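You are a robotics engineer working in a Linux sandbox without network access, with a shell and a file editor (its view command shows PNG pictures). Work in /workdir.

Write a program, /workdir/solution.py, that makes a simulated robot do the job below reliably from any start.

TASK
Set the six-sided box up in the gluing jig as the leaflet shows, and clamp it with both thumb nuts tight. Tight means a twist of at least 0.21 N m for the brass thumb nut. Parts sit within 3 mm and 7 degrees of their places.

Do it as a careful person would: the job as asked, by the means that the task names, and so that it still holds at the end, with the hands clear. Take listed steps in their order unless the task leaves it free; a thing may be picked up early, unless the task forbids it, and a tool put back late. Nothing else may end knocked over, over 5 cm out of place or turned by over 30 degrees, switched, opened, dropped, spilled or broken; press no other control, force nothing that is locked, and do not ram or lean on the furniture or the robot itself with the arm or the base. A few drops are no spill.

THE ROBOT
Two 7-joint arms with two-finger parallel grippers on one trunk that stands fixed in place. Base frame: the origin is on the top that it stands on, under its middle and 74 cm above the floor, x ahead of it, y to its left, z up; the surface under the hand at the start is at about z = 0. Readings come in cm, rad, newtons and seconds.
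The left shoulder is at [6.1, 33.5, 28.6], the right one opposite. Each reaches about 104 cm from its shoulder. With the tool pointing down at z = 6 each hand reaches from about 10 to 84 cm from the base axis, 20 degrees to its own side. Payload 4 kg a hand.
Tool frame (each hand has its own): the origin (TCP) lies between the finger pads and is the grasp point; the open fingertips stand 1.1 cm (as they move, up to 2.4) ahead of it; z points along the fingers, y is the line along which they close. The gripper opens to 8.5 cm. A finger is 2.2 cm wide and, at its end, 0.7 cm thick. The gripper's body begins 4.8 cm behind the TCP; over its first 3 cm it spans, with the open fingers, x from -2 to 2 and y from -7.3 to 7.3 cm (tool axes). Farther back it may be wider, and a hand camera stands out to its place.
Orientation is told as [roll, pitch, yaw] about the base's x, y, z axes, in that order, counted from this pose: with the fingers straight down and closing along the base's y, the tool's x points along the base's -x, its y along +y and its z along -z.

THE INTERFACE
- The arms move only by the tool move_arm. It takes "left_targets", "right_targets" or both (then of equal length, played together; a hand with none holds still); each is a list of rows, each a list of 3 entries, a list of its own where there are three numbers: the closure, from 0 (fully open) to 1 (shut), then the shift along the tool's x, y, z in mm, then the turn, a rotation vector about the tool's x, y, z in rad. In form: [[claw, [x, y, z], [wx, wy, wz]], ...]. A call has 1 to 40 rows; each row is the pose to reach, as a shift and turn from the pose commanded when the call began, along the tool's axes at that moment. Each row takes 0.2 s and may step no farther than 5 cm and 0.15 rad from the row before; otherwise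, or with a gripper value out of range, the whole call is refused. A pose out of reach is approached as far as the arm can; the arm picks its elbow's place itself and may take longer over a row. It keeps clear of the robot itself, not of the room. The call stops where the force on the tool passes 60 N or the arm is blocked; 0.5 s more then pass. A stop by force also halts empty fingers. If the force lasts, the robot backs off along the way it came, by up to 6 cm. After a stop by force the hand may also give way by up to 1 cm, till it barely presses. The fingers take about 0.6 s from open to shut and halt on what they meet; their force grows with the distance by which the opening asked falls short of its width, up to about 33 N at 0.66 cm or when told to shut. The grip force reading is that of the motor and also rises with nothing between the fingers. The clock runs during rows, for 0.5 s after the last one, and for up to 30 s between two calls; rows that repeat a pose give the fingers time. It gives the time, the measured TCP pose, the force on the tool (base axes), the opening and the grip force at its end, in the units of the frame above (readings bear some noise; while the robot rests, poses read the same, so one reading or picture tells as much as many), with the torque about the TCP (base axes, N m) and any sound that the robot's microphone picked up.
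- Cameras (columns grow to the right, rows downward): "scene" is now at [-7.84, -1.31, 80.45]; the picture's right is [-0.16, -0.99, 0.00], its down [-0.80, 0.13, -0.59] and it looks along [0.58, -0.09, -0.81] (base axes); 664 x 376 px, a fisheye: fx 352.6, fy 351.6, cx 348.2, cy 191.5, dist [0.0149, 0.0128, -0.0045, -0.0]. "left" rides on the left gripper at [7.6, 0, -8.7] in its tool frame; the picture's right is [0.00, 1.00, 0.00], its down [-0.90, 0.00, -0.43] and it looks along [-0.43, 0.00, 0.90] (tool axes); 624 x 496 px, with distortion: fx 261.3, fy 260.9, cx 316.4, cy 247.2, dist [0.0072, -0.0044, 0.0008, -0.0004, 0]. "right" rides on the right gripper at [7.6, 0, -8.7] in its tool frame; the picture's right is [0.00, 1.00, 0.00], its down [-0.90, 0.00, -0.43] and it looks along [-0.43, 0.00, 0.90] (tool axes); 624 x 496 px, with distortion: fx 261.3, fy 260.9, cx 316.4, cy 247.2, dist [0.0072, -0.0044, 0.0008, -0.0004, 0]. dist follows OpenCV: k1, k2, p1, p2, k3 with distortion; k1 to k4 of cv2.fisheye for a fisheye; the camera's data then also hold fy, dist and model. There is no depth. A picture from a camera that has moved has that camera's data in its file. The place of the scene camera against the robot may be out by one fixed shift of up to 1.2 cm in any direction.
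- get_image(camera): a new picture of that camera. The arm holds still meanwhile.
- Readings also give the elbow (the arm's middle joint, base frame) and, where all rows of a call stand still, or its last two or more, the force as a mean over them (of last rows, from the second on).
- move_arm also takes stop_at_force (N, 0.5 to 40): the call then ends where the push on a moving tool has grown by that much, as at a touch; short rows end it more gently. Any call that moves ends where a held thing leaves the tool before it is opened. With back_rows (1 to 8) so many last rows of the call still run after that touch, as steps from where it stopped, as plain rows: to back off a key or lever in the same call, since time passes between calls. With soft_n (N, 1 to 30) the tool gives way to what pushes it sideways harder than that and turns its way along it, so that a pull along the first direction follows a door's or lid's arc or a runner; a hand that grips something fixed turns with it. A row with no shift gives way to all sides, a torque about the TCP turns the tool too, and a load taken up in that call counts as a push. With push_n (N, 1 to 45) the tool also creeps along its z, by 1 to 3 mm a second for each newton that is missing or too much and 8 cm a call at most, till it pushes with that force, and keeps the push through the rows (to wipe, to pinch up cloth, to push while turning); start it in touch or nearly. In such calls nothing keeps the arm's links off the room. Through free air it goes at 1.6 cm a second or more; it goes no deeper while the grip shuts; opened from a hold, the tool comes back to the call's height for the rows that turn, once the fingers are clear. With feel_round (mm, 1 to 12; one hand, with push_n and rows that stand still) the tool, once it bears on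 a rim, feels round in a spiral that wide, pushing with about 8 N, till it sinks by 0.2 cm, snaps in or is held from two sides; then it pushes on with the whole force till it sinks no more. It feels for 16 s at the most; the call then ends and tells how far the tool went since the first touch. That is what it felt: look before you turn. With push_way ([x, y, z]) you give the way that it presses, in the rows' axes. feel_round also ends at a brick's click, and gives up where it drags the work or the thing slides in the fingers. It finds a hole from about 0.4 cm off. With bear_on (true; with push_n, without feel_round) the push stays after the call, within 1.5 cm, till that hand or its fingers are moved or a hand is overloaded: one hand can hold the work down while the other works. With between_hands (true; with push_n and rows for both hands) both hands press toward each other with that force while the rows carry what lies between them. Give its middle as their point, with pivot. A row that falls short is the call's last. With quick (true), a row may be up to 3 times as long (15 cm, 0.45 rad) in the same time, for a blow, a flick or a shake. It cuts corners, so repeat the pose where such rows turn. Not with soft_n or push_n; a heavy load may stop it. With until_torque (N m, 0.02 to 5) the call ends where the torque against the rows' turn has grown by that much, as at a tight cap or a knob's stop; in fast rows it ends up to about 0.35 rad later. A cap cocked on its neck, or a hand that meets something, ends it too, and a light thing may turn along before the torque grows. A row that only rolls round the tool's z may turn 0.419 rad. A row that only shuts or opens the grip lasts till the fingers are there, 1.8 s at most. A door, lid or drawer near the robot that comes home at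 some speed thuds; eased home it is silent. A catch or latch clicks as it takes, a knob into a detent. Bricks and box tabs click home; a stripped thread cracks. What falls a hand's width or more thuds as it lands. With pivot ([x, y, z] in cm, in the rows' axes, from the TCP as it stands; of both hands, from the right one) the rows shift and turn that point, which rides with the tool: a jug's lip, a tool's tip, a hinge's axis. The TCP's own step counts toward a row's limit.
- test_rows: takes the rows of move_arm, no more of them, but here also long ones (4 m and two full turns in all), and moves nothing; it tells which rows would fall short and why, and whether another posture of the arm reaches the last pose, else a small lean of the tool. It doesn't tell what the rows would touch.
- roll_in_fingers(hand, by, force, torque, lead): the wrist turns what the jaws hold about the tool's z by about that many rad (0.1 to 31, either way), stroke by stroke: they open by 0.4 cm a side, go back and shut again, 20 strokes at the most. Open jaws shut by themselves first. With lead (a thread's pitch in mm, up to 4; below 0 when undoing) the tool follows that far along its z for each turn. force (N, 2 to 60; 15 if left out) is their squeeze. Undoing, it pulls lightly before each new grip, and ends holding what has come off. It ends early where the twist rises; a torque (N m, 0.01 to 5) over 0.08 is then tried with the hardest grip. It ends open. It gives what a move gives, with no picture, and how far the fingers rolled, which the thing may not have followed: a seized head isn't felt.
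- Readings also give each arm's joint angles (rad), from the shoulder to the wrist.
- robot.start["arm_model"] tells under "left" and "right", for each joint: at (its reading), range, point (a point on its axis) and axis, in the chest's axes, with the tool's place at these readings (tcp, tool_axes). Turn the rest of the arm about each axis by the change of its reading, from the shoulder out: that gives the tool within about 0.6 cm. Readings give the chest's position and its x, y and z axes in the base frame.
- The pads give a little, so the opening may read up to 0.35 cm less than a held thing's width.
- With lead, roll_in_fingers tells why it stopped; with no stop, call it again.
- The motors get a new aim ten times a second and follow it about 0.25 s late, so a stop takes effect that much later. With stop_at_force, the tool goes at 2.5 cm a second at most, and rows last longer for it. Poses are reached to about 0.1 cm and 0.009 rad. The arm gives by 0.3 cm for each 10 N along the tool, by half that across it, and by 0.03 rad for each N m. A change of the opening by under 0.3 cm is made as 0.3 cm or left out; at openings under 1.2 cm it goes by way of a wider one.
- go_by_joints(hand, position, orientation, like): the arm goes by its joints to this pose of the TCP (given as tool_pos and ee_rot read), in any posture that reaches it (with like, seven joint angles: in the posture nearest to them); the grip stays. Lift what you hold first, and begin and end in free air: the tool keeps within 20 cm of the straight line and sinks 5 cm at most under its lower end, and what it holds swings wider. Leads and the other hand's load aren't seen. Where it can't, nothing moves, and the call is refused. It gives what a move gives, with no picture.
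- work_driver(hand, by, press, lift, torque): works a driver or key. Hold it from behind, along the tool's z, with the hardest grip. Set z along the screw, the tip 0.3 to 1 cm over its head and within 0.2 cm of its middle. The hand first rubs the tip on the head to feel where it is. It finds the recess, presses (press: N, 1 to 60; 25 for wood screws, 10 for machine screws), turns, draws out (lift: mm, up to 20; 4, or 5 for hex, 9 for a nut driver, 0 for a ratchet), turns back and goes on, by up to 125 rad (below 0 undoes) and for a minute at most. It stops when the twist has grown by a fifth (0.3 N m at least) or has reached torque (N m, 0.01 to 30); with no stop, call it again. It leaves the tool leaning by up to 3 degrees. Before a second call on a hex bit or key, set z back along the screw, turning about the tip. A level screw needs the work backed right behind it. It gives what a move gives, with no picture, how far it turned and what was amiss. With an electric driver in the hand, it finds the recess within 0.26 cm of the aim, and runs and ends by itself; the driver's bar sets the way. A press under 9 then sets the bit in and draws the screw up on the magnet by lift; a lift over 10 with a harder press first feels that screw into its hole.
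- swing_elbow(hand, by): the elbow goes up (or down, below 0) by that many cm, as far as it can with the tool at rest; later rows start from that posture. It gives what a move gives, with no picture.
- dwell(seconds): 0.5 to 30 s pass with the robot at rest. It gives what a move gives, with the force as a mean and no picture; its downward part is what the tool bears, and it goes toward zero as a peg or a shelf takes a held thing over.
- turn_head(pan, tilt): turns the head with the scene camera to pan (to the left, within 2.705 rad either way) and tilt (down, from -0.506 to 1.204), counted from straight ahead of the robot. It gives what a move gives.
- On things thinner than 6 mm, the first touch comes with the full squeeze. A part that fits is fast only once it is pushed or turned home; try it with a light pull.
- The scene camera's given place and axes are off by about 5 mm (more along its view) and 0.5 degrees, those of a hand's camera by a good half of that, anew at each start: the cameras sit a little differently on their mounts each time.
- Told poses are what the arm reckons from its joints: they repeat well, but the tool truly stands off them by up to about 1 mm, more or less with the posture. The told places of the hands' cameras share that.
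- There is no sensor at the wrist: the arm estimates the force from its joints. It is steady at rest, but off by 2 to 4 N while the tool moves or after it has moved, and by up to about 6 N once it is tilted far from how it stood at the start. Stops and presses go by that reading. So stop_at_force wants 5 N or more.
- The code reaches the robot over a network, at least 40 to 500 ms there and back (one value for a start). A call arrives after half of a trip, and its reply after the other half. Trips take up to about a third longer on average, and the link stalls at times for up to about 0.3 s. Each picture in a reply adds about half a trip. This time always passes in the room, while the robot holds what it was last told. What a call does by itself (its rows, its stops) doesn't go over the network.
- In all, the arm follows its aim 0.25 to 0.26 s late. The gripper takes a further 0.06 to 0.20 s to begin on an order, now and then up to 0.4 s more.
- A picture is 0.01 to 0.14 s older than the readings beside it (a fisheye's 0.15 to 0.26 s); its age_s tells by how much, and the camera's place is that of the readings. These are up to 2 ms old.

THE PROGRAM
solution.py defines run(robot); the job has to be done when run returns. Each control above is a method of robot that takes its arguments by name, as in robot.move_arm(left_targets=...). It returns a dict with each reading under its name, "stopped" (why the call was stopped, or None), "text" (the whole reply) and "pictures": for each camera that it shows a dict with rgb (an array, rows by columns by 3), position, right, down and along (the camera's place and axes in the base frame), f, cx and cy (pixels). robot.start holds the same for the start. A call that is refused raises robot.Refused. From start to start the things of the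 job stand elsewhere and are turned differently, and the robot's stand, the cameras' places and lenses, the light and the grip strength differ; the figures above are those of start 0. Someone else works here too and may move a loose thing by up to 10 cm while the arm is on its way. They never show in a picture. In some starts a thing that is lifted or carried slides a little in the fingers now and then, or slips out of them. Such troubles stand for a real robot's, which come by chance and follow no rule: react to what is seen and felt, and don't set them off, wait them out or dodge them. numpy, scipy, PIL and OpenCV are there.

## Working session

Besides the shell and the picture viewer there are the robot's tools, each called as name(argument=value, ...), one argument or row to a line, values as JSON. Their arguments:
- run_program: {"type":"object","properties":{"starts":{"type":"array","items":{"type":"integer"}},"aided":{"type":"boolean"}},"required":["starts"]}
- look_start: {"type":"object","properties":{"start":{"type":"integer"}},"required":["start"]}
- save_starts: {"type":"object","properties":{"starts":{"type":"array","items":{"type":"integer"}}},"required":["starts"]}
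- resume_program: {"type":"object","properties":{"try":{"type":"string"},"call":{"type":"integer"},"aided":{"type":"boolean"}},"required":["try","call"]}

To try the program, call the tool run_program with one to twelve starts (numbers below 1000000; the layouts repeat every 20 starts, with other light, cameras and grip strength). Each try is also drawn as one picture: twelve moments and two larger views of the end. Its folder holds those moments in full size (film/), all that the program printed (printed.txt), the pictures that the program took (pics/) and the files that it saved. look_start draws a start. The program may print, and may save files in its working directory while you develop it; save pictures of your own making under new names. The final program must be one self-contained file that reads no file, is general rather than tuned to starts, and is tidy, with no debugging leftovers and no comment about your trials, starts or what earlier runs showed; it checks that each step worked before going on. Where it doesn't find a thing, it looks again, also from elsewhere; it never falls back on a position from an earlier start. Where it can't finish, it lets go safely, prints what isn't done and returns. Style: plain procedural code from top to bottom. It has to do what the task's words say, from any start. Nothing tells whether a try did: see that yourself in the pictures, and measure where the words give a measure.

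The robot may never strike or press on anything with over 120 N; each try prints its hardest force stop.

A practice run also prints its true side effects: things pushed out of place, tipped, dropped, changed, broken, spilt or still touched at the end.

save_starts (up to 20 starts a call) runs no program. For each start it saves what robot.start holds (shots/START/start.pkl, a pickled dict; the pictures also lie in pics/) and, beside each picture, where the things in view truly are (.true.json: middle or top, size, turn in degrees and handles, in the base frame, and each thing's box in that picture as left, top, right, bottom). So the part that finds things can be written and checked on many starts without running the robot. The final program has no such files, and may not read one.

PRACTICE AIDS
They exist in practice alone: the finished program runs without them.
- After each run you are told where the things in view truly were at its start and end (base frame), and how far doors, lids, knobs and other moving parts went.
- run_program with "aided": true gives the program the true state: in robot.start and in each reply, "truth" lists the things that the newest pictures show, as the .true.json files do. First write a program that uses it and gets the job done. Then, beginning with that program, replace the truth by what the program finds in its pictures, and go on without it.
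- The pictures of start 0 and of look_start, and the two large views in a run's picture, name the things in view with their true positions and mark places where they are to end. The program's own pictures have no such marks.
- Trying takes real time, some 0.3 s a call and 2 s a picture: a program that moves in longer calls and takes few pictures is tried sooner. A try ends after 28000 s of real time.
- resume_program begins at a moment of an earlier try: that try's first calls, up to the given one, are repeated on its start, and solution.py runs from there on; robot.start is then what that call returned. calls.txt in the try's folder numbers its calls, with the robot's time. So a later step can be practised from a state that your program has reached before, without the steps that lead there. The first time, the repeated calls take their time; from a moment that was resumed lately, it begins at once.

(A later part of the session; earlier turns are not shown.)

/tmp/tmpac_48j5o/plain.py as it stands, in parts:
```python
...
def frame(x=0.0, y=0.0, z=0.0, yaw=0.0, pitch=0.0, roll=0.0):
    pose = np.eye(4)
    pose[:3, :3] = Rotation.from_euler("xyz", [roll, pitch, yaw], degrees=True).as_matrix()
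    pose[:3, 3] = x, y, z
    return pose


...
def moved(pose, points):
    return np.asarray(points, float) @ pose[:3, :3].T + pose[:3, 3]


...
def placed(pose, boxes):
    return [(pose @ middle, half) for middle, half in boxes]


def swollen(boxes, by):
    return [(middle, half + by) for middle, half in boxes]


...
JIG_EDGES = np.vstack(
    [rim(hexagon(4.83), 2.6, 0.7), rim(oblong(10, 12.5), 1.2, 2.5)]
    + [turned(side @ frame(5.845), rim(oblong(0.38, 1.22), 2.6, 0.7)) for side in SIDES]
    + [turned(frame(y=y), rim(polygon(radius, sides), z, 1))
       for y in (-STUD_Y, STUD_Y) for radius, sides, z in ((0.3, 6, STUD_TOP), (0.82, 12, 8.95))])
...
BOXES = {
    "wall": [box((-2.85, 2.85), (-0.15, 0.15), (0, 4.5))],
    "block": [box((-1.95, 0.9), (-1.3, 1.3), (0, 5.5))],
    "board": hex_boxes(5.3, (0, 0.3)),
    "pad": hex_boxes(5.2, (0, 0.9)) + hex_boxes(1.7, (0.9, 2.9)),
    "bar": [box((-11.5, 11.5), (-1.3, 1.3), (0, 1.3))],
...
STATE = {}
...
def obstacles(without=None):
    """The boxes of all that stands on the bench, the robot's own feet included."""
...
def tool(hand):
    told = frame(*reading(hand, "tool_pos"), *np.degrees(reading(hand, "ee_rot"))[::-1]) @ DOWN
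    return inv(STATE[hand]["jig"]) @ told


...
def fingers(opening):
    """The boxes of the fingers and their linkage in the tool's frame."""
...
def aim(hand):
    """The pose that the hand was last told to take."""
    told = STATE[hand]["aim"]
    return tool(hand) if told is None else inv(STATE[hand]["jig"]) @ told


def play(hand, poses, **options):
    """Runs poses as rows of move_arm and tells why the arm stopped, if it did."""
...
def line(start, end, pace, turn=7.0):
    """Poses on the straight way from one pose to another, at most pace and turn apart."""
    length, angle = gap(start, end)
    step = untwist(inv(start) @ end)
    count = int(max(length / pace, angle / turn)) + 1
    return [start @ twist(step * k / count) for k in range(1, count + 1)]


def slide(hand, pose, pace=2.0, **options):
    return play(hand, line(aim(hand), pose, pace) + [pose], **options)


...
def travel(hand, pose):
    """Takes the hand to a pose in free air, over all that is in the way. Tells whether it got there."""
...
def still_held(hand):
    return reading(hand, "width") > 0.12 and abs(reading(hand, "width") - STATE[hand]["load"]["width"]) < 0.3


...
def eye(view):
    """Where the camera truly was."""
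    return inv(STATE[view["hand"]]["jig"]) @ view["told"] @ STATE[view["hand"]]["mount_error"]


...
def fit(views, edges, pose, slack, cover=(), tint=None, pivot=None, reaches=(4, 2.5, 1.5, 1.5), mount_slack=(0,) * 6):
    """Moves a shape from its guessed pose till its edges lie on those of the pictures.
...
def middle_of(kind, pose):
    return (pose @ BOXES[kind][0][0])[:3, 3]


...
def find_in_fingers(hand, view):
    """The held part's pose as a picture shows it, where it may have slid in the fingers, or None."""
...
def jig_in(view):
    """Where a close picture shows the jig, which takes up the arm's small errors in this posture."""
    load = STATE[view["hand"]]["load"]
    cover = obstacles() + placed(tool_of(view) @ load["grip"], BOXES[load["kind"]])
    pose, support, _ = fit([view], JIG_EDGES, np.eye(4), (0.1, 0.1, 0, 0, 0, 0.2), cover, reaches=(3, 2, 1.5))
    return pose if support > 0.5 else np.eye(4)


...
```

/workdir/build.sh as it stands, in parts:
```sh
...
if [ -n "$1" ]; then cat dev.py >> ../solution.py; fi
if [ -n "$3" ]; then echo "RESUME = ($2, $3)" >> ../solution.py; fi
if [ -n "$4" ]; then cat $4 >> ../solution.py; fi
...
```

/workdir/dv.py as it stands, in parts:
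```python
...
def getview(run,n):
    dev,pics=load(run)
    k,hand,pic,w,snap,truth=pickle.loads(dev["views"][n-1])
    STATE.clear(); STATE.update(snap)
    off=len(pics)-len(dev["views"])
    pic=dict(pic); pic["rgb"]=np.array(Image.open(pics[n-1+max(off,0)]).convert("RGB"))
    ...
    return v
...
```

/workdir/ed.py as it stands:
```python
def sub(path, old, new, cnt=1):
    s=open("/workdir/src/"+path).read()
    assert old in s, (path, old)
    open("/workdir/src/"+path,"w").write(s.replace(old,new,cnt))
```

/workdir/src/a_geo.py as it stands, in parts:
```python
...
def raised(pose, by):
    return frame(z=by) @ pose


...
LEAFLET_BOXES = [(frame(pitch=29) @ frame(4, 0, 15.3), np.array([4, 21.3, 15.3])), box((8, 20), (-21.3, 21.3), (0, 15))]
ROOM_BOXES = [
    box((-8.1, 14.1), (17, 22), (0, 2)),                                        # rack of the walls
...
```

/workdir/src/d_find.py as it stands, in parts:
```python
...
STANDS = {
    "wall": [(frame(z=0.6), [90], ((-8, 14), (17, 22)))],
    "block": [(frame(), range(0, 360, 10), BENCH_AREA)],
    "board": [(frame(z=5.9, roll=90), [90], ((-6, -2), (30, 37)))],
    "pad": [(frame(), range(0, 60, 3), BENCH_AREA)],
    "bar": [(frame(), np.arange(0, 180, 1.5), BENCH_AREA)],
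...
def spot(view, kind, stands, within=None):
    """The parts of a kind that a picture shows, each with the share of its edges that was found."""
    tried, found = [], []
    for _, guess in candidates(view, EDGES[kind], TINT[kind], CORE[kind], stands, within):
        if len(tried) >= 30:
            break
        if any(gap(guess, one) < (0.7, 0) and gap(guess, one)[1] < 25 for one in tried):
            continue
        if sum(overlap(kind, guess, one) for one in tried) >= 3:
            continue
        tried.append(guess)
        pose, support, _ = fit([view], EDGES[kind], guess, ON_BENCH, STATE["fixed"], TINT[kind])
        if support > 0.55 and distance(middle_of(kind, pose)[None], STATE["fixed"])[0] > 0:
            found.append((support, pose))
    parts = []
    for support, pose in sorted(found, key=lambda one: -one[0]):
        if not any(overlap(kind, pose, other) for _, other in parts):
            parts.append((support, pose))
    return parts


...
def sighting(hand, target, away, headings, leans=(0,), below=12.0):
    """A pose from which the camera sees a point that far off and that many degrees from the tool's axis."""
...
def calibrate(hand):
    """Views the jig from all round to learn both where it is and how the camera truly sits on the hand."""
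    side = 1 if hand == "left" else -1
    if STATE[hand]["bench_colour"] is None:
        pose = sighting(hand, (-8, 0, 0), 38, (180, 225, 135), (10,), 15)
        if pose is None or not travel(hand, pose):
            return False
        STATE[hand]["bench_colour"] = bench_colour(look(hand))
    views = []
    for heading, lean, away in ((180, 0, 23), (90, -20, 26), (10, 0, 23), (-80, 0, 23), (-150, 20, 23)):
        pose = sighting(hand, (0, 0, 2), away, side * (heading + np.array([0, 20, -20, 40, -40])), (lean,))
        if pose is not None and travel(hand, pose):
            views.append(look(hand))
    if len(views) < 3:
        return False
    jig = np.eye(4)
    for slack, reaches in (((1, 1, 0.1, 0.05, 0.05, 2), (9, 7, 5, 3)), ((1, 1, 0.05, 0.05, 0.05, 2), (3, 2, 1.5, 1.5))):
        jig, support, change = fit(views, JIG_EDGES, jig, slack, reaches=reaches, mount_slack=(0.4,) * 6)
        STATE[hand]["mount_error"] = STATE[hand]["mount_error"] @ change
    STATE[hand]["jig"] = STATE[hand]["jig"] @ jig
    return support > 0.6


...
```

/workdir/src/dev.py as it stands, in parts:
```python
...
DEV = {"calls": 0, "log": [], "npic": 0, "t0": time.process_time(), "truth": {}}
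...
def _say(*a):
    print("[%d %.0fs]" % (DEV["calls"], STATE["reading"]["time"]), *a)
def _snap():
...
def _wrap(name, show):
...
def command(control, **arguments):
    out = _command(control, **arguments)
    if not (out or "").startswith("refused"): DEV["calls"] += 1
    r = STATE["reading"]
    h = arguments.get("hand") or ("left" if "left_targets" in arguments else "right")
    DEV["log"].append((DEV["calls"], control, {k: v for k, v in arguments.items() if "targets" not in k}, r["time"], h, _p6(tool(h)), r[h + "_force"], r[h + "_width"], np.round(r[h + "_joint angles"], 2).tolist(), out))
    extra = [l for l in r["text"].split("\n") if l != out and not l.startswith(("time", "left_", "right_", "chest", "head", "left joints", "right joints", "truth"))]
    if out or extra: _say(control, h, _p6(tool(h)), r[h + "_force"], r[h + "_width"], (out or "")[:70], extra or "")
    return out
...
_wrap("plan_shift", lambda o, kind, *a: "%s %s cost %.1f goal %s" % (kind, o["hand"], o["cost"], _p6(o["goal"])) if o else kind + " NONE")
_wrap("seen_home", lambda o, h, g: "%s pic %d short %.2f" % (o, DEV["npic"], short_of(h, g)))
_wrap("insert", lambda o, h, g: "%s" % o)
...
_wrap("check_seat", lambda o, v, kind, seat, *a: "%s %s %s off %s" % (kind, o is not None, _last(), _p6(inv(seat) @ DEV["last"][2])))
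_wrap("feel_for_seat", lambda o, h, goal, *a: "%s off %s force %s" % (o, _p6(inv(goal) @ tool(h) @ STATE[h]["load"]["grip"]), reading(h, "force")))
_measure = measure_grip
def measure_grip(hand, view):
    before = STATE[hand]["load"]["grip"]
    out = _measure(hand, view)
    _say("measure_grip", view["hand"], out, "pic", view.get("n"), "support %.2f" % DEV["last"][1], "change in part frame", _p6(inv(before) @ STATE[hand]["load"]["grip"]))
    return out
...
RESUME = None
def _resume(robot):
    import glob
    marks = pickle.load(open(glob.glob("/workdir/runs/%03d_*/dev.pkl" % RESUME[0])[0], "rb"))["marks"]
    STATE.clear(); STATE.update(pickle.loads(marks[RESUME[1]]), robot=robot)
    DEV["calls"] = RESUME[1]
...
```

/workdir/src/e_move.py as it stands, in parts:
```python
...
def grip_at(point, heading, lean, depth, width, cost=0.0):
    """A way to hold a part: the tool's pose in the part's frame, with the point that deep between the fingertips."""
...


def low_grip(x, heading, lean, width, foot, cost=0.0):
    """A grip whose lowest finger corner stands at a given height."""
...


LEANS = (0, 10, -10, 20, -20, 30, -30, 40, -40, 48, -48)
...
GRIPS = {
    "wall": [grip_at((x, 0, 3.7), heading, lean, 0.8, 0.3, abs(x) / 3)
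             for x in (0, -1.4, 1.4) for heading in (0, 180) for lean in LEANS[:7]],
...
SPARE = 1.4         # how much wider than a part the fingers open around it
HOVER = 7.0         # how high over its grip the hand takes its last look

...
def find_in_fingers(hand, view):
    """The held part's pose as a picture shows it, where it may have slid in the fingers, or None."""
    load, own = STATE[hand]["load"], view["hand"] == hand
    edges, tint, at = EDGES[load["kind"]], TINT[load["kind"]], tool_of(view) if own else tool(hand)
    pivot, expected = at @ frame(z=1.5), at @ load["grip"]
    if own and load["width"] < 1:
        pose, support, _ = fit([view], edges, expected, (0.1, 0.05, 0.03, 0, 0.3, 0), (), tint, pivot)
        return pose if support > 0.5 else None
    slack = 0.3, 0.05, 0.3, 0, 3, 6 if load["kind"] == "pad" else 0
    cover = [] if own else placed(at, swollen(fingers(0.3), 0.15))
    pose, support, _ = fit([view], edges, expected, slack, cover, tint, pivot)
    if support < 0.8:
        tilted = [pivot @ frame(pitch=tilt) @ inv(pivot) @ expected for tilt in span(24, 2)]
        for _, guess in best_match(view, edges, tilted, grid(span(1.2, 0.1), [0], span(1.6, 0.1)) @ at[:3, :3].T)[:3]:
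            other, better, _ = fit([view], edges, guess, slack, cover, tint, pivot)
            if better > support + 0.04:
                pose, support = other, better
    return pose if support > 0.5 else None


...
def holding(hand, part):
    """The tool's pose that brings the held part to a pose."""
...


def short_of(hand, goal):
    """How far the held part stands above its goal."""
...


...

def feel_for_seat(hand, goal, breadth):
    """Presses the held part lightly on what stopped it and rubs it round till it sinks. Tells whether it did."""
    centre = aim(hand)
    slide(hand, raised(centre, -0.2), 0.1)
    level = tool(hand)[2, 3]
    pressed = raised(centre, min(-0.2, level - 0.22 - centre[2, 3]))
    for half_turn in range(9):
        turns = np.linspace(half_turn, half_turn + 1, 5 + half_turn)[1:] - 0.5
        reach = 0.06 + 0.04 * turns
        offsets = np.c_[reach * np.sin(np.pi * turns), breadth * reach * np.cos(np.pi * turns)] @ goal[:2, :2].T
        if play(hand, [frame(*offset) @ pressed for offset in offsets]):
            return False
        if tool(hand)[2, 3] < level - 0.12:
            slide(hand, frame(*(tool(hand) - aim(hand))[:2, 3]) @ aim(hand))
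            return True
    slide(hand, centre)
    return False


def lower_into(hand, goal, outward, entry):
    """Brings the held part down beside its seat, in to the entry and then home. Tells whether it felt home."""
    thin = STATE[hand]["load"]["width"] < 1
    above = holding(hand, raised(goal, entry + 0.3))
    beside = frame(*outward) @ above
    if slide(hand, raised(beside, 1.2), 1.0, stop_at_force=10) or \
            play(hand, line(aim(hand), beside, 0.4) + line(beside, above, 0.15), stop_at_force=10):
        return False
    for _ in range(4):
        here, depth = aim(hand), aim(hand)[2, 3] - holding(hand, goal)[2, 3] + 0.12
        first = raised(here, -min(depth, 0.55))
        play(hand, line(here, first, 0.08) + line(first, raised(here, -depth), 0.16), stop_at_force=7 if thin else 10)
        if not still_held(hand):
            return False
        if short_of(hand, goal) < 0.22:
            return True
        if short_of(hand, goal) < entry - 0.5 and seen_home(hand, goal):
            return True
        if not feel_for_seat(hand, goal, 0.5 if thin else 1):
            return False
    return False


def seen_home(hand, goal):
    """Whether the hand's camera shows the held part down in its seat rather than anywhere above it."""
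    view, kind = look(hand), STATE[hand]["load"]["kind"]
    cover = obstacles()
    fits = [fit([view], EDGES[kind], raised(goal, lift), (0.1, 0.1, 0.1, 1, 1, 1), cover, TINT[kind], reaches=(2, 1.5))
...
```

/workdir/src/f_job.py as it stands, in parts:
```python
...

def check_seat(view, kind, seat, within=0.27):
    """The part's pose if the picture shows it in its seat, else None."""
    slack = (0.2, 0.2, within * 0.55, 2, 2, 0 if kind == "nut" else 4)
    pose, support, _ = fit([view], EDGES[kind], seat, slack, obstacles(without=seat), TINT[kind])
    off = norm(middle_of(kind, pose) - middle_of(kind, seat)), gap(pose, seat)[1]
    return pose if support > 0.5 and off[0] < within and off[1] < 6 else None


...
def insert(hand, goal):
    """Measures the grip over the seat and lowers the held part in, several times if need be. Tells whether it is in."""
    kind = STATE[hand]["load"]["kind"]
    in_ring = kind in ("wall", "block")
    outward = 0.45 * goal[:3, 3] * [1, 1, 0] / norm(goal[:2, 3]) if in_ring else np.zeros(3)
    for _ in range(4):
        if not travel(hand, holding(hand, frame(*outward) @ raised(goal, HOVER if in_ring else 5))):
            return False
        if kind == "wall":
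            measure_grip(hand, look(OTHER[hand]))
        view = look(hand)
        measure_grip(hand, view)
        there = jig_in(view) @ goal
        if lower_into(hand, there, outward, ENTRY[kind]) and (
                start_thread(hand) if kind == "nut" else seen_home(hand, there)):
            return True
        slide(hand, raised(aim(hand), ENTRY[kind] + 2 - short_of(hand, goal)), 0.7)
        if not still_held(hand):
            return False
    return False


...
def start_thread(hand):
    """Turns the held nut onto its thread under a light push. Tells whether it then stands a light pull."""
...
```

View /workdir/v/a.png

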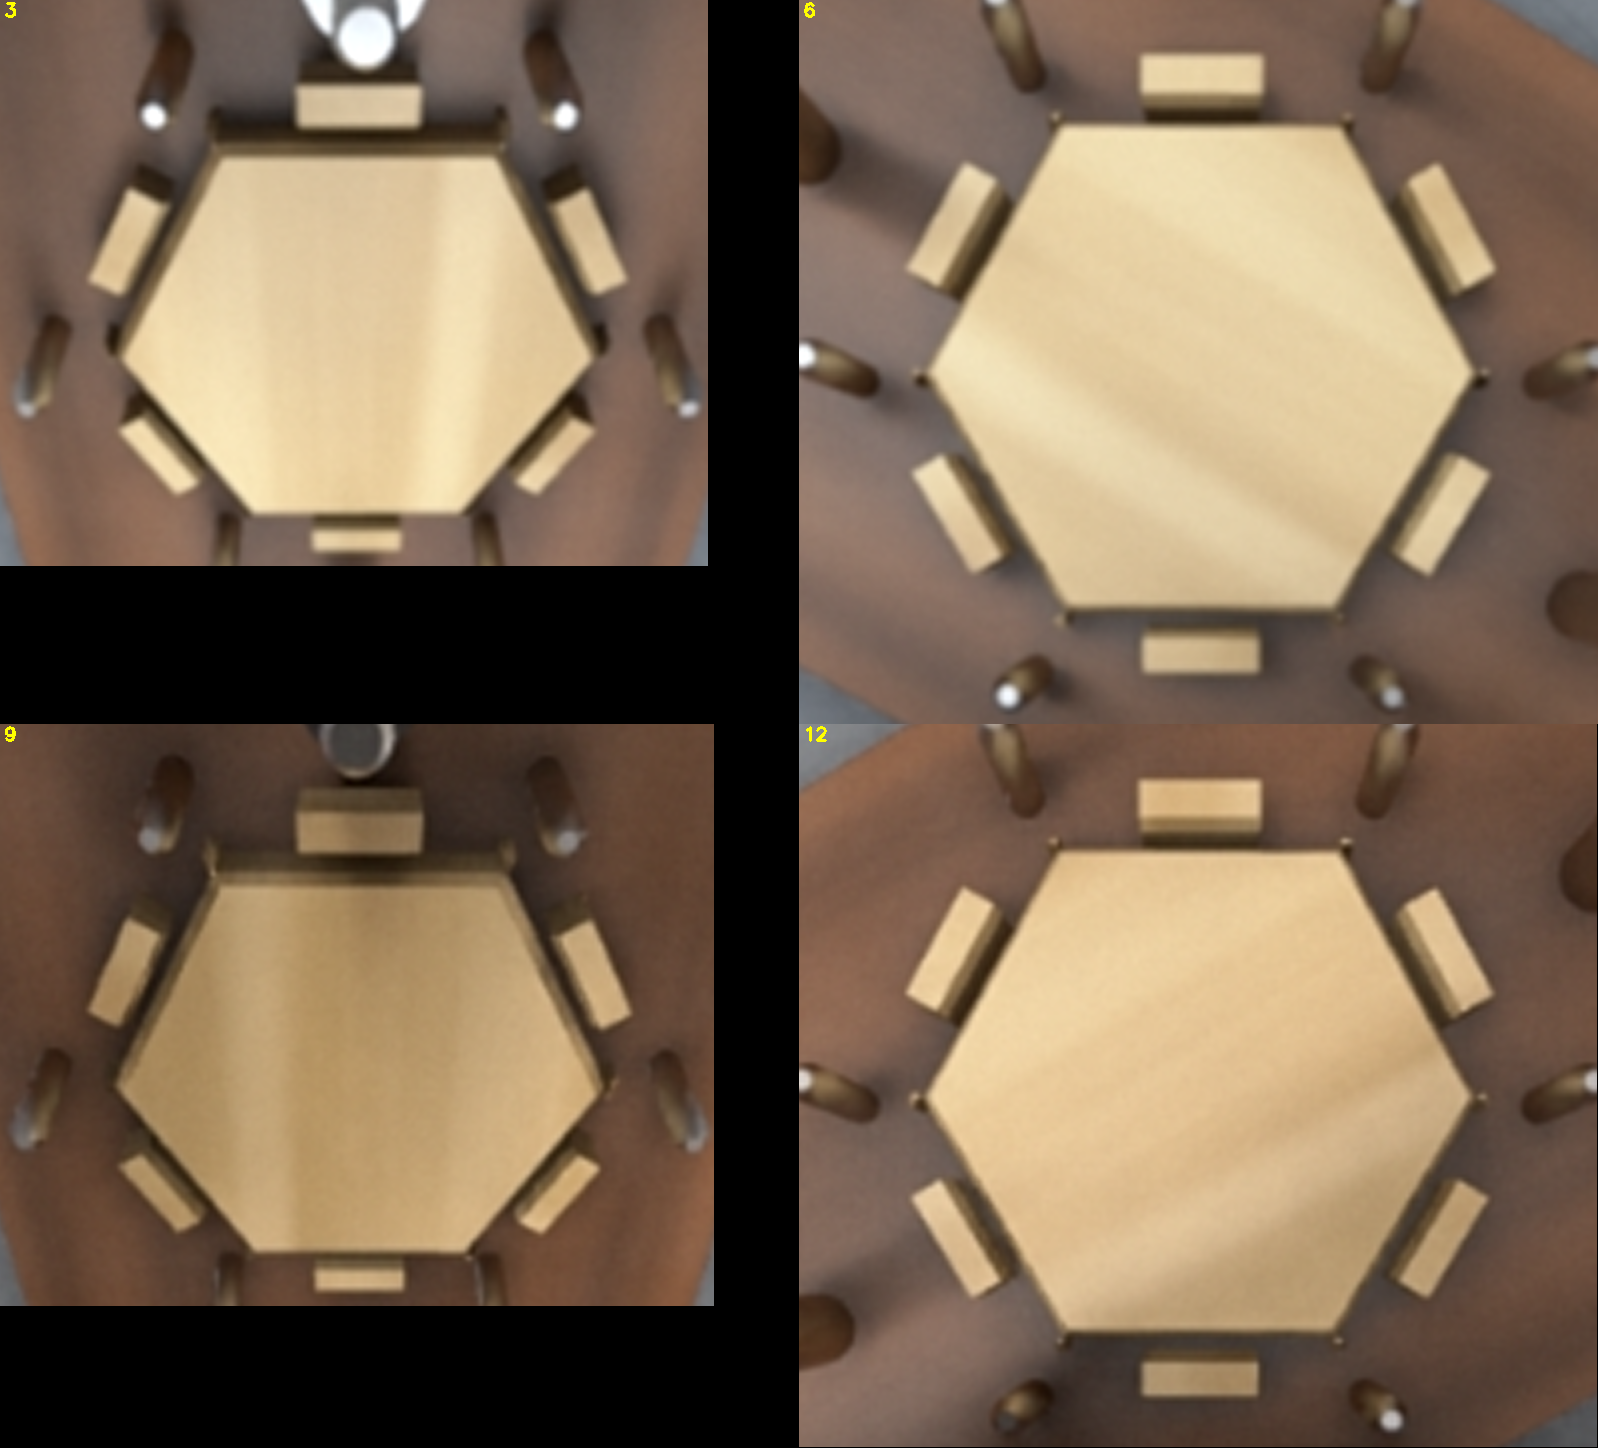

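```bash
cd /workdir && cat > x.py <<'E'
from dv import *
import re
rows=[]
for d in sorted(glob.glob("runs/014_start*")):
    txt=open(d+"/printed.txt").read()
    for n in map(int,re.findall(r"measure_grip right \w+ pic (\d+)",txt)):
        own=getview(d,n+1); v=getview(d,n)
        load_=STATE["left"]["load"]; at=tool("left"); exp=at@load_["grip"]
        J=STATE["left"]["jig"]; Jt=frame(*np.round(J[:2,3]))
        t=min(v["truth"],key=lambda t:norm(np.array(t["centre"])-moved(J,middle_of("wall",exp))))
        true=moved(inv(Jt),t["centre"])
        cover=placed(at,swollen(fingers(0.3),0.15))
        pivot=at@frame(z=1.5)
        pw=find_in_fingers("left",v)
        if pw is None: continue
        cv=obstacles()+placed(exp,BOXES["wall"])+cover
        jw,sw,_=fit([v],JIG_EDGES,np.eye(4),(0.2,0.2,0,0,0,0.2),cv,reaches=(3,2,1.5))
        jo=jig_in(own)
        v["told"]=STATE["right"]["jig"]@jo@inv(jw)@inv(STATE["right"]["jig"])@v["told"]
        pr=find_in_fingers("left",v)
        if pr is None: continue
        e=lambda p:(true-middle_of("wall",inv(jo)@p))@exp[:3,:3]
        tl=lambda p:np.degrees(np.arcsin(p[2,0]))
        rows.append([*e(exp),*e(pw),*e(pr),t["tilt"],tl(pr),sw,*jw[:2,3],*jo[:2,3]])
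        #print(d[5:],n,np.array(rows[-1]))
r=np.array(rows); print(len(r))
print("rms exp",np.sqrt((r[:,:3]**2).mean(0)),"watch",np.sqrt((r[:,3:6]**2).mean(0)),"registered",np.sqrt((r[:,6:9]**2).mean(0)))
print("mean",r.mean(0)); print("max",np.abs(r).max(0)); print("tilt err",np.sqrt(((r[:,9]-np.abs(r[:,10]))**2).mean()), "min support",r[:,11].min())
E
python3 x.py
```

```text
58
rms exp [0.09 0.04 0.09] watch [0.11 0.04 0.13] registered [0.11 0.04 0.1 ]
mean [-0.04  0.01 -0.   -0.03  0.    0.04 -0.03  0.    0.05  0.47 -0.45  0.95  0.02 -0.01 -0.01  0.  ]
max [ 0.33  0.09  0.38  0.32  0.13  0.3   0.43  0.13  0.2  13.   13.25  0.99  0.12  0.16  0.06  0.05]
tilt err 0.8551793321872349 min support 0.8867924528301887
```

```bash
cd /workdir && for s in 2 8; do sed -n '/MARK set_part block 0/,$p' runs/013_start$s/printed.txt | grep -E "lower_into|feel_for|move_arm|check_seat|measure_grip" | cut -c1-150 | sed 's/stopped in row/row/; s/(right hand).*//; s/change in part frame//'; done | head -70
```

```text
[187 401s] measure_grip True pic 36 support 0.85  (0.20 0.02 -0.62 | -0.0 -2.7 0.0)
[190 412s] lower_into True off (0.04 0.03 -0.02 | 0.0 -0.1 -0.1) force [2.6, -0.5, 3.6]
[194 416s] check_seat block True pic 37 support 0.95 at (7.44 0.06 1.38 | -0.2 0.3 -0.3) off (0.04 0.06 0.18 | -0.2 0.3 -0.3)
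[204 438s] measure_grip True pic 39 support 0.68  (-0.22 -0.02 0.05 | -0.0 0.3 0.0)
[207 449s] move_arm right (3.26 5.61 7.14 | -179.9 20.0 -120.3) [1.3, -3.1, 2.6] 2.61 row 28 
[207 449s] lower_into True off (-0.16 -0.02 0.09 | -0.1 0.4 -0.2) force [1.3, -3.1, 2.6]
[211 453s] check_seat block True pic 40 support 0.80 at (3.67 6.36 1.29 | 0.1 -0.2 60.3) off (-0.06 -0.00 0.09 | 0.1 -0.2 0.3)
[222 478s] measure_grip True pic 42 support 0.65  (-0.15 -0.02 0.01 | -0.0 0.4 0.0)
[225 489s] move_arm right (-3.18 5.55 7.24 | 180.0 20.5 -59.8) [3.2, -3.2, -0.5] 2.61 row 28 
[225 489s] lower_into True off (-0.05 -0.01 0.13 | 0.0 -0.1 0.1) force [3.2, -3.2, -0.5]
[229 493s] check_seat block True pic 43 support 0.79 at (-3.67 6.36 1.35 | -0.0 -0.2 120.3) off (-0.06 -0.00 0.15 | -0.0 -0.2 0.3)
[241 518s] measure_grip True pic 45 support 0.71  (-0.06 -0.02 0.06 | 0.0 0.2 0.0)
[244 529s] lower_into True off (-0.09 -0.05 0.08 | -0.0 0.2 0.0) force [3.6, -2.5, 1.5]
[248 534s] check_seat block True pic 46 support 0.75 at (-7.42 -0.03 1.23 | 0.6 0.0 179.5) off (0.02 0.03 0.03 | 0.6 0.0 -0.5)
[258 555s] measure_grip True pic 48 support 0.69  (-0.17 -0.02 0.08 | 0.0 0.5 -0.0)
[261 564s] move_arm right (-3.19 -5.59 8.83 | -180.0 19.9 60.0) [2.3, 4.6, -0.2] 2.61 row 18 
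[271 583s] feel_for_seat False off (-0.10 -0.01 1.81 | -0.0 0.0 -0.0) force [1.0, 0.8, -1.6]
[271 583s] lower_into False off (-0.10 -0.01 1.81 | -0.0 0.0 -0.0) force [1.0, 0.8, -1.6]
[164 404s] measure_grip True pic 35 support 0.78  (0.06 0.03 0.02 | 0.0 0.0 0.0)
[167 416s] lower_into True off (0.07 -0.01 0.09 | 0.2 -0.1 -0.0) force [2.5, 0.6, 3.8]
[171 422s] check_seat block True pic 36 support 0.96 at (7.42 0.09 1.39 | -0.0 0.4 -0.7) off (0.02 0.09 0.19 | -0.0 0.4 -0.7)
[182 450s] measure_grip True pic 38 support 0.80  (0.09 0.03 0.11 | -0.0 -0.3 0.0)
[185 461s] lower_into True off (0.07 -0.01 0.11 | -0.2 -0.1 0.0) force [-1.6, 0.0, 2.6]
[189 467s] check_seat block True pic 39 support 0.97 at (3.50 6.49 1.28 | 0.6 0.2 59.0) off (-0.03 0.22 0.08 | 0.6 0.2 -1.0)
[200 495s] measure_grip True pic 41 support 0.78  (-0.08 -0.03 0.03 | 0.0 -0.3 -0.0)
[203 506s] lower_into True off (-0.03 -0.02 0.09 | 0.1 -0.2 0.0) force [-0.3, -0.1, 4.7]
[207 512s] check_seat block True pic 42 support 0.90 at (-3.81 6.36 1.33 | -0.2 -0.4 119.9) off (0.01 0.12 0.13 | -0.2 -0.4 -0.1)
[219 540s] measure_grip True pic 44 support 0.71  (-0.05 -0.03 0.10 | 0.0 -0.2 -0.0)
[222 552s] move_arm right (-6.97 -0.09 7.22 | 179.8 -0.2 -0.1) [2.9, 2.3, 1.1] 2.6 row 28 
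[222 552s] lower_into True off (-0.08 0.04 0.13 | 0.2 -0.0 -0.2) force [2.9, 2.3, 1.1]
[226 558s] check_seat block True pic 45 support 0.76 at (-7.37 -0.05 1.28 | -0.3 0.4 179.7) off (-0.03 0.05 0.08 | -0.3 0.4 -0.3)
[237 581s] measure_grip True pic 47 support 0.89  (-0.10 -0.03 0.01 | -0.0 0.4 -0.0)
[240 590s] move_arm right (-3.09 -5.65 9.17 | -179.9 20.0 60.0) [-0.3, 3.0, 1.1] 2.6 row 16 
[250 612s] feel_for_seat False off (-0.08 -0.01 2.14 | -0.0 0.2 0.0) force [0.5, 2.6, -1.1]
[250 612s] lower_into False off (-0.08 -0.01 2.14 | -0.0 0.2 0.0) force [0.5, 2.6, -1.1]
```

```bash
cd /workdir && cat > x.py <<'E'
from ed import sub
import re
# wall slots
sub("d_find.py",'''    "wall": [(frame(z=0.6), [90], ((-8, 14), (17, 22)))],''','''    "wall": [(frame(z=0.6), [90], ((x - 0.5, x + 0.6), (18.5, 20.6))) for x in RACK_SLOTS],''')
sub("a_geo.py",'''ROOM_BOXES = [''','''RACK_SLOTS = -6 + 3.6 * np.arange(6)
ROOM_BOXES = [''')
sub("d_find.py",'''        if len(tried) >= 30:
            break''','''        if len(tried) >= 40:
            break''')
sub("d_find.py",'''        pose = sighting(hand, (-8, 0, 0), 38, (180, 225, 135), (10,), 15)
        if pose is None or not travel(hand, pose):
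            return False''','''        poses = (sighting(hand, (x, 0, 0), 38, (180, 225, 135), (10, 20, 0), 15) for x in (-8, -2, 4))
        if not any(pose is not None and travel(hand, pose) for pose in poses):
            return False''')
sub("e_move.py",'''[grip_at((x, 0, 3.7), heading, lean, 0.8, 0.3, abs(x) / 3)''','''[low_grip(x, heading, lean, 0.3, 2.2, abs(x) / 3)''')
sub("e_move.py","(0.1, 0.05, 0.03, 0, 0.3, 0)","(0.08, 0.05, 0.03, 0, 0.8, 0)")
s=open("src/e_move.py").read()
i=s.index("def feel_for_seat")
s=s[:i]+'''def lower_into(hand, goal, outward, entry):
    """Brings the held part down beside its seat, in to the entry and then home. Tells whether it felt home.

    Where it meets the seat's rim, it is lifted and tried a little to the side.
    """
    thin = STATE[hand]["load"]["width"] < 1
    above = holding(hand, raised(goal, entry + 0.3))
    beside = frame(*outward) @ above
    if slide(hand, raised(beside, 1.2), 1.0, stop_at_force=10) or slide(hand, beside, 0.4, stop_at_force=10):
        return False
    for tap in np.array(TAPS) * ((0.13, 0.06) if thin else (0.17, 0.17)):
        top = frame(*goal[:2, :2] @ tap) @ above
        slide(hand, top, 0.15, stop_at_force=10)
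        before = entry + 0.6
        while 0.22 < short_of(hand, goal) < before - 0.2:
            before, here = short_of(hand, goal), aim(hand)
            first, home = raised(here, -min(before, 0.6)), raised(top, -entry - 0.42)
            play(hand, line(here, first, 0.07) + line(first, home, 0.16), stop_at_force=7 if thin else 10)
            if thin:
                break
        if not still_held(hand):
            return False
        if short_of(hand, goal) < max(0.35, 0.42 * entry):
            return True
        slide(hand, top, 0.3)
    return False
'''
s=s.replace('''HOVER = 7.0 ''','''TAPS = (0, 0), (1, 0), (-1, 0), (2, 0), (-2, 0), (0.7, 1.3), (-0.7, -1.3), (-0.7, 1.3), (0.7, -1.3)
HOVER = 7.0 ''')
open("src/e_move.py","w").write(s)
sub("f_job.py",'''and (
                start_thread(hand) if kind == "nut" else seen_home(hand, there)):''','''and (kind != "nut" or start_thread(hand)):''')
sub("f_job.py","within=0.27","within=0.42")
sub("f_job.py","within * 0.55","within * 0.4")
# dev
sub("dev.py",'''    print("[%d %.0fs]" % (DEV["calls"], STATE["reading"]["time"]), *a)''','''    with open("log.txt", "a") as f: print("[%d %.0fs]" % (DEV["calls"], STATE["reading"]["time"]), *a, file=f)''')
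s=open("src/dev.py").read()
s="".join(l for l in s.splitlines(True) if not l.startswith(('_wrap("seen_home"','_wrap("feel_for_seat"')))
s=s.replace('''r[h + "_force"], r[h + "_width"], (out or "")[:70], extra or "")''','''r[h + "_force"], r[h + "_ft_torque"], r[h + "_width"], (out or "").replace("stopped in ", "").replace("the force on the tool changed by as much as was asked", "touch")[:60], extra or "")''')
s=s.replace('''glob.glob("/workdir/runs/%03d_*/dev.pkl" % RESUME[0])[0]''','''"/workdir/runs/%s/dev.pkl" % RESUME[0]''')
open("src/dev.py","w").write(s)
E
python3 x.py && sed -i 's/RESUME = ($2, $3)/RESUME = (\\"$2\\", $3)/' build.sh && cat build.sh && ./build.sh dev && cat > x.py <<'E'
from dv import *
for d in ("runs/014_start4","runs/014_start1","runs/014_start18"):
    v=getview(d,14); print([ "%.2f %.2f"%(s,p[0,3]) for s,p in spot(v,"wall",STANDS["wall"])])
v=getview("runs/014_start4",39); print([ "%.2f %.2f"%(s,p[0,3]) for s,p in spot(v,"wall",STANDS["wall"])])
E
python3 x.py; cat t3.py | head -50
```

```text
#!/bin/sh
# build.sh            plain
# build.sh dev [run call]
cd /workdir/src; cat [a-h]_*.py > ../solution.py
if [ -n "$1" ]; then cat dev.py >> ../solution.py; fi
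if [ -n "$3" ]; then echo "RESUME = (\"$2\", $3)" >> ../solution.py; fi
if [ -n "$4" ]; then cat $4 >> ../solution.py; fi
cd ..; python3 -m py_compile solution.py
['0.99 -5.98', '0.99 -2.37', '0.97 12.01', '0.97 1.23', '0.96 4.82', '0.91 8.41']
['0.97 4.78', '0.97 11.98', '0.96 -6.05', '0.96 -2.43', '0.90 1.17', '0.70 8.41']
['1.00 -2.36', '0.97 4.86', '0.93 8.51', '0.89 12.06', '0.77 -5.83']
['0.74 -2.23', '0.66 0.98']
import sys,pickle,types,time,glob,json
from dv import *
NAME={'small wall board':'wall','red corner block':'block','six-sided bottom board':'board','pressing pad':'pad','green clamp bar':'bar','brass thumb nut':'nut'}
def truth(s):
    seen={}
    for f in glob.glob(f'shots/{s}/pics/*.true.json'):
        for t in json.load(open(f))['things']: seen[(t['name'],tuple(t['centre']))]=t
    b=[t for t in seen.values() if t['name'].startswith('six')][0]['centre']; J=frame(b[0]+4,b[1]-33.5)
    L={k:[] for k in SEATS}
    for t in seen.values():
        k=NAME.get(t['name'])
        if not k: continue
        T=inv(J)@frame(*t['centre'][:2],yaw=t['yaw'])
        L[k].append(T@{'wall':frame(z=.6),'block':frame(.52),'pad':frame(yaw=30),'board':frame(z=5.9,yaw=90,roll=90)@frame(z=-.15)}.get(k,frame()))
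    return J,L
def setup(s):
    d=pickle.load(open(f'shots/{s}/start.pkl','rb')); begin(types.SimpleNamespace(start=d))
    J,L=truth(s)
    for h in OTHER: STATE[h]['jig']=J
    STATE['fixed']=JIG_BOXES+ROOM_BOXES+placed(frame(16,{18:7,4:-2,6:-2,15:-2,9:2,14:2}.get(s,0)),LEAFLET_BOXES)
    for k in L: STATE['loose'][k]=L[k]
    return J,L
def put(h,pose):
    told=STATE[h]['jig']@pose; r=STATE['reading']=dict(STATE['reading'])
    r[h+'_tool_pos']=told[:3,3]; r[h+'_ee_rot']=Rotation.from_matrix((told@DOWN)[:3,:3]).as_euler('xyz'); r[h+'_joint angles']=posture(h,pose); STATE[h]['aim']=None
def stand(h,watching):
    side=1 if h=='left' else -1
    put(h,sighting(h,(0,0,15),32,-side*np.array([90,100,110]),(-30,),38) if watching else inv(STATE[h]['jig'])@tool_at(32,36*side,33,180))
    put(OTHER[h],inv(STATE[h]['jig'])@tool_at(32,-36*side,33,180))
if __name__=="__main__":
  for s in map(int,sys.argv[1:]):
    J,L=setup(s); t=time.time(); txt=""
    for kind in SEATS:
        txt+=" "+kind+":"
        for n,seat in enumerate(SEATS[kind]):
            if not STATE['loose'][kind]: txt+=" ?"; continue
            st=board_leaning(BOARD_SLOPE,5.05) if kind=="board" else seat
            h=HAND[kind]; goals=[st@u for u in SYMMETRIES[kind]]
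            stand(OTHER[h], kind in("wall","board"))
            m=plan(h,STATE['loose'][kind],goals,GRIPS[kind])
            if m is None:
                m=plan_shift(kind,goals) if kind in SHIFTING_GRIPS else None
                p=m['part'] if m else STATE['loose'][kind][0]; txt+=" %s(%.0f,%.0f,%.0f)"%("S%s%.1f"%(m['hand'][0],m['cost']) if m else "XXX",*(J@p)[:2,3],np.degrees(np.arctan2(p[1,0],p[0,0])))
            else:
                p=m['part']; txt+=" %.1f"%m['cost']
            forget(kind,p); STATE['seated'][kind][n]=seat
    print(s,"(%.0f,%.0f)"%tuple(J[:2,3]),txt,"t=%.0f"%(time.time()-t),flush=True)
```

```bash
cd /workdir && python3 - <<'E'
from ed import sub
sub("d_find.py","((x - 0.5, x + 0.6), (18.5, 20.6))","((x, x + 0.1), (18.5, 20.6))")
E
python3 x.py; ./build.sh dev; for s in 0 1 2 3 4 5 6 7 8 9 10 11 12 13 14 15 16 17 18 19; do echo $s; done | xargs -P 8 -n 1 python3 t3.py | sort -n | cut -c1-75; nproc
```

```text
['0.99 -5.98', '0.99 -2.37', '0.97 12.01', '0.97 1.23', '0.96 4.82', '0.91 8.41']
['0.97 4.78', '0.97 11.98', '0.96 -6.05', '0.96 -2.43', '0.90 1.17', '0.70 8.41']
['1.00 -5.99', '1.00 -2.36', '0.97 4.86', '0.89 12.06', '0.82 1.21', '0.67 8.51']
['0.99 -2.36', '0.86 1.22']
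0 (37,-6)  wall: 1.3 4.9 1.4 1.3 4.9 1.4 block: 0.9 3.4 3.4 0.9 3.3 4.7 boa
1 (32,-6)  wall: 1.3 4.9 1.4 1.3 4.9 1.4 block: 0.8 3.4 3.4 0.9 Sr0.5(26,-2
2 (37,-1)  wall: 1.3 4.9 1.4 1.3 4.9 1.4 block: 0.9 4.0 3.4 0.9 3.3 Sr1.0(2
3 (37,-1)  wall: 1.3 4.9 1.4 1.3 4.9 1.4 block: 0.9 3.7 3.4 0.9 3.3 3.5 boa
4 (32,9)  wall: 1.4 XXX(26,28,-90) 1.4 1.3 4.8 1.4 block: 0.9 3.5 3.4 0.9 3
5 (37,9)  wall: 1.4 XXX(31,28,-90) 1.4 1.3 4.9 1.4 block: 0.9 3.4 3.4 0.9 3
6 (37,4)  wall: 1.3 4.9 1.4 1.3 4.9 1.4 block: 0.9 4.5 3.4 0.9 3.4 Sr2.0(15
7 (27,-11)  wall: 1.3 4.9 1.3 1.3 4.9 1.4 block: 0.9 5.7 3.5 Sr5.5(7,-12,-1
8 (37,4)  wall: 1.3 4.9 1.4 1.3 4.9 1.4 block: 0.9 3.5 3.4 0.9 3.3 Sr1.0(25
9 (32,9)  wall: 1.4 XXX(26,28,-90) 1.4 1.3 4.8 1.4 block: 0.9 3.4 3.4 0.9 3
10 (37,-1)  wall: 1.3 4.9 1.4 1.3 4.9 1.4 block: 0.9 4.0 3.4 2.0 3.5 Sr2.0(
11 (37,9)  wall: 1.4 XXX(31,28,-90) 1.4 1.3 4.9 1.4 block: 0.9 3.4 3.4 0.9 
12 (37,-1)  wall: 1.3 4.9 1.4 1.3 4.9 1.4 block: 0.9 4.0 3.4 0.9 4.7 Sr0.5(
13 (37,-1)  wall: 1.3 4.9 1.4 1.3 4.9 1.4 block: 0.9 3.4 3.4 0.9 Sr0.5(22,-
14 (37,-6)  wall: 1.3 4.9 1.4 1.3 4.9 1.4 block: 0.9 3.4 3.4 1.1 Sr2.0(22,-
15 (32,4)  wall: 1.3 4.8 1.4 1.3 4.9 1.4 block: 0.9 3.4 3.4 0.9 3.3 3.4 boa
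16 (27,-1)  wall: 1.3 4.8 1.4 1.3 4.9 1.4 block: 0.9 5.3 3.4 0.9 Sr0.0(43,-
17 (37,-1)  wall: 1.3 4.9 1.4 1.3 4.9 1.4 block: 0.9 4.0 Sr0.5(27,-21,29) 2
18 (37,-1)  wall: 1.3 4.9 1.4 1.3 4.9 1.4 block: 0.8 4.0 3.4 0.9 3.3 3.4 bo
19 (37,-11)  wall: 1.3 4.9 1.4 1.3 4.9 1.4 block: 0.8 3.4 3.4 0.9 7.5 Sr0.0
2
```

```bash
cd /workdir && python3 - <<'E'
from ed import sub
sub("e_move.py",'''[low_grip(x, heading, lean, 0.3, 2.2, abs(x) / 3)
             for x in (0, -1.4, 1.4) for heading in (0, 180) for lean in LEANS[:7]]''','''[low_grip(x, heading, lean, 0.3, foot, abs(x) / 3 + 4 * (foot - 2.2))
             for x in (0, -1.4, 1.4) for heading in (0, 180) for lean in LEANS[:7] for foot in (2.2, 2.6)]''')
E
./build.sh dev; for s in 0 4 5 9 11 ; do echo $s; done | xargs -P 2 -n 1 python3 t3.py | sort -n | cut -c1-175
```

```text
0 (37,-6)  wall: 1.3 4.9 1.4 1.3 4.9 1.4 block: 0.9 3.4 3.4 0.9 3.3 4.7 board: 0.1 pad: 0.0 bar: 2.1 nut: 0.1 ? t=31
4 (32,9)  wall: 1.4 7.4 1.4 1.3 4.8 1.4 block: 0.9 3.5 3.4 0.9 3.3 3.5 board: 0.1 pad: 0.0 bar: 2.6 nut: 0.1 ? t=23
5 (37,9)  wall: 1.4 7.4 1.4 1.3 4.9 1.4 block: 0.9 3.4 3.4 0.9 3.3 4.7 board: 0.1 pad: 0.0 bar: 2.1 nut: Sr1.5(12,-20,-53) ? t=35
9 (32,9)  wall: 1.4 7.4 1.4 1.3 4.8 1.4 block: 0.9 3.4 3.4 0.9 3.3 3.4 board: 0.1 pad: 0.0 bar: 2.0 nut: Sr0.5(26,-36,19) ? t=31
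11 (37,9)  wall: 1.4 7.4 1.4 1.3 4.9 1.4 block: 0.9 3.4 3.4 0.9 4.7 Sr2.0(22,-36,-50) board: 0.1 pad: 0.0 bar: 2.0 nut: Sr0.5(31,-36,31) ? t=39
```

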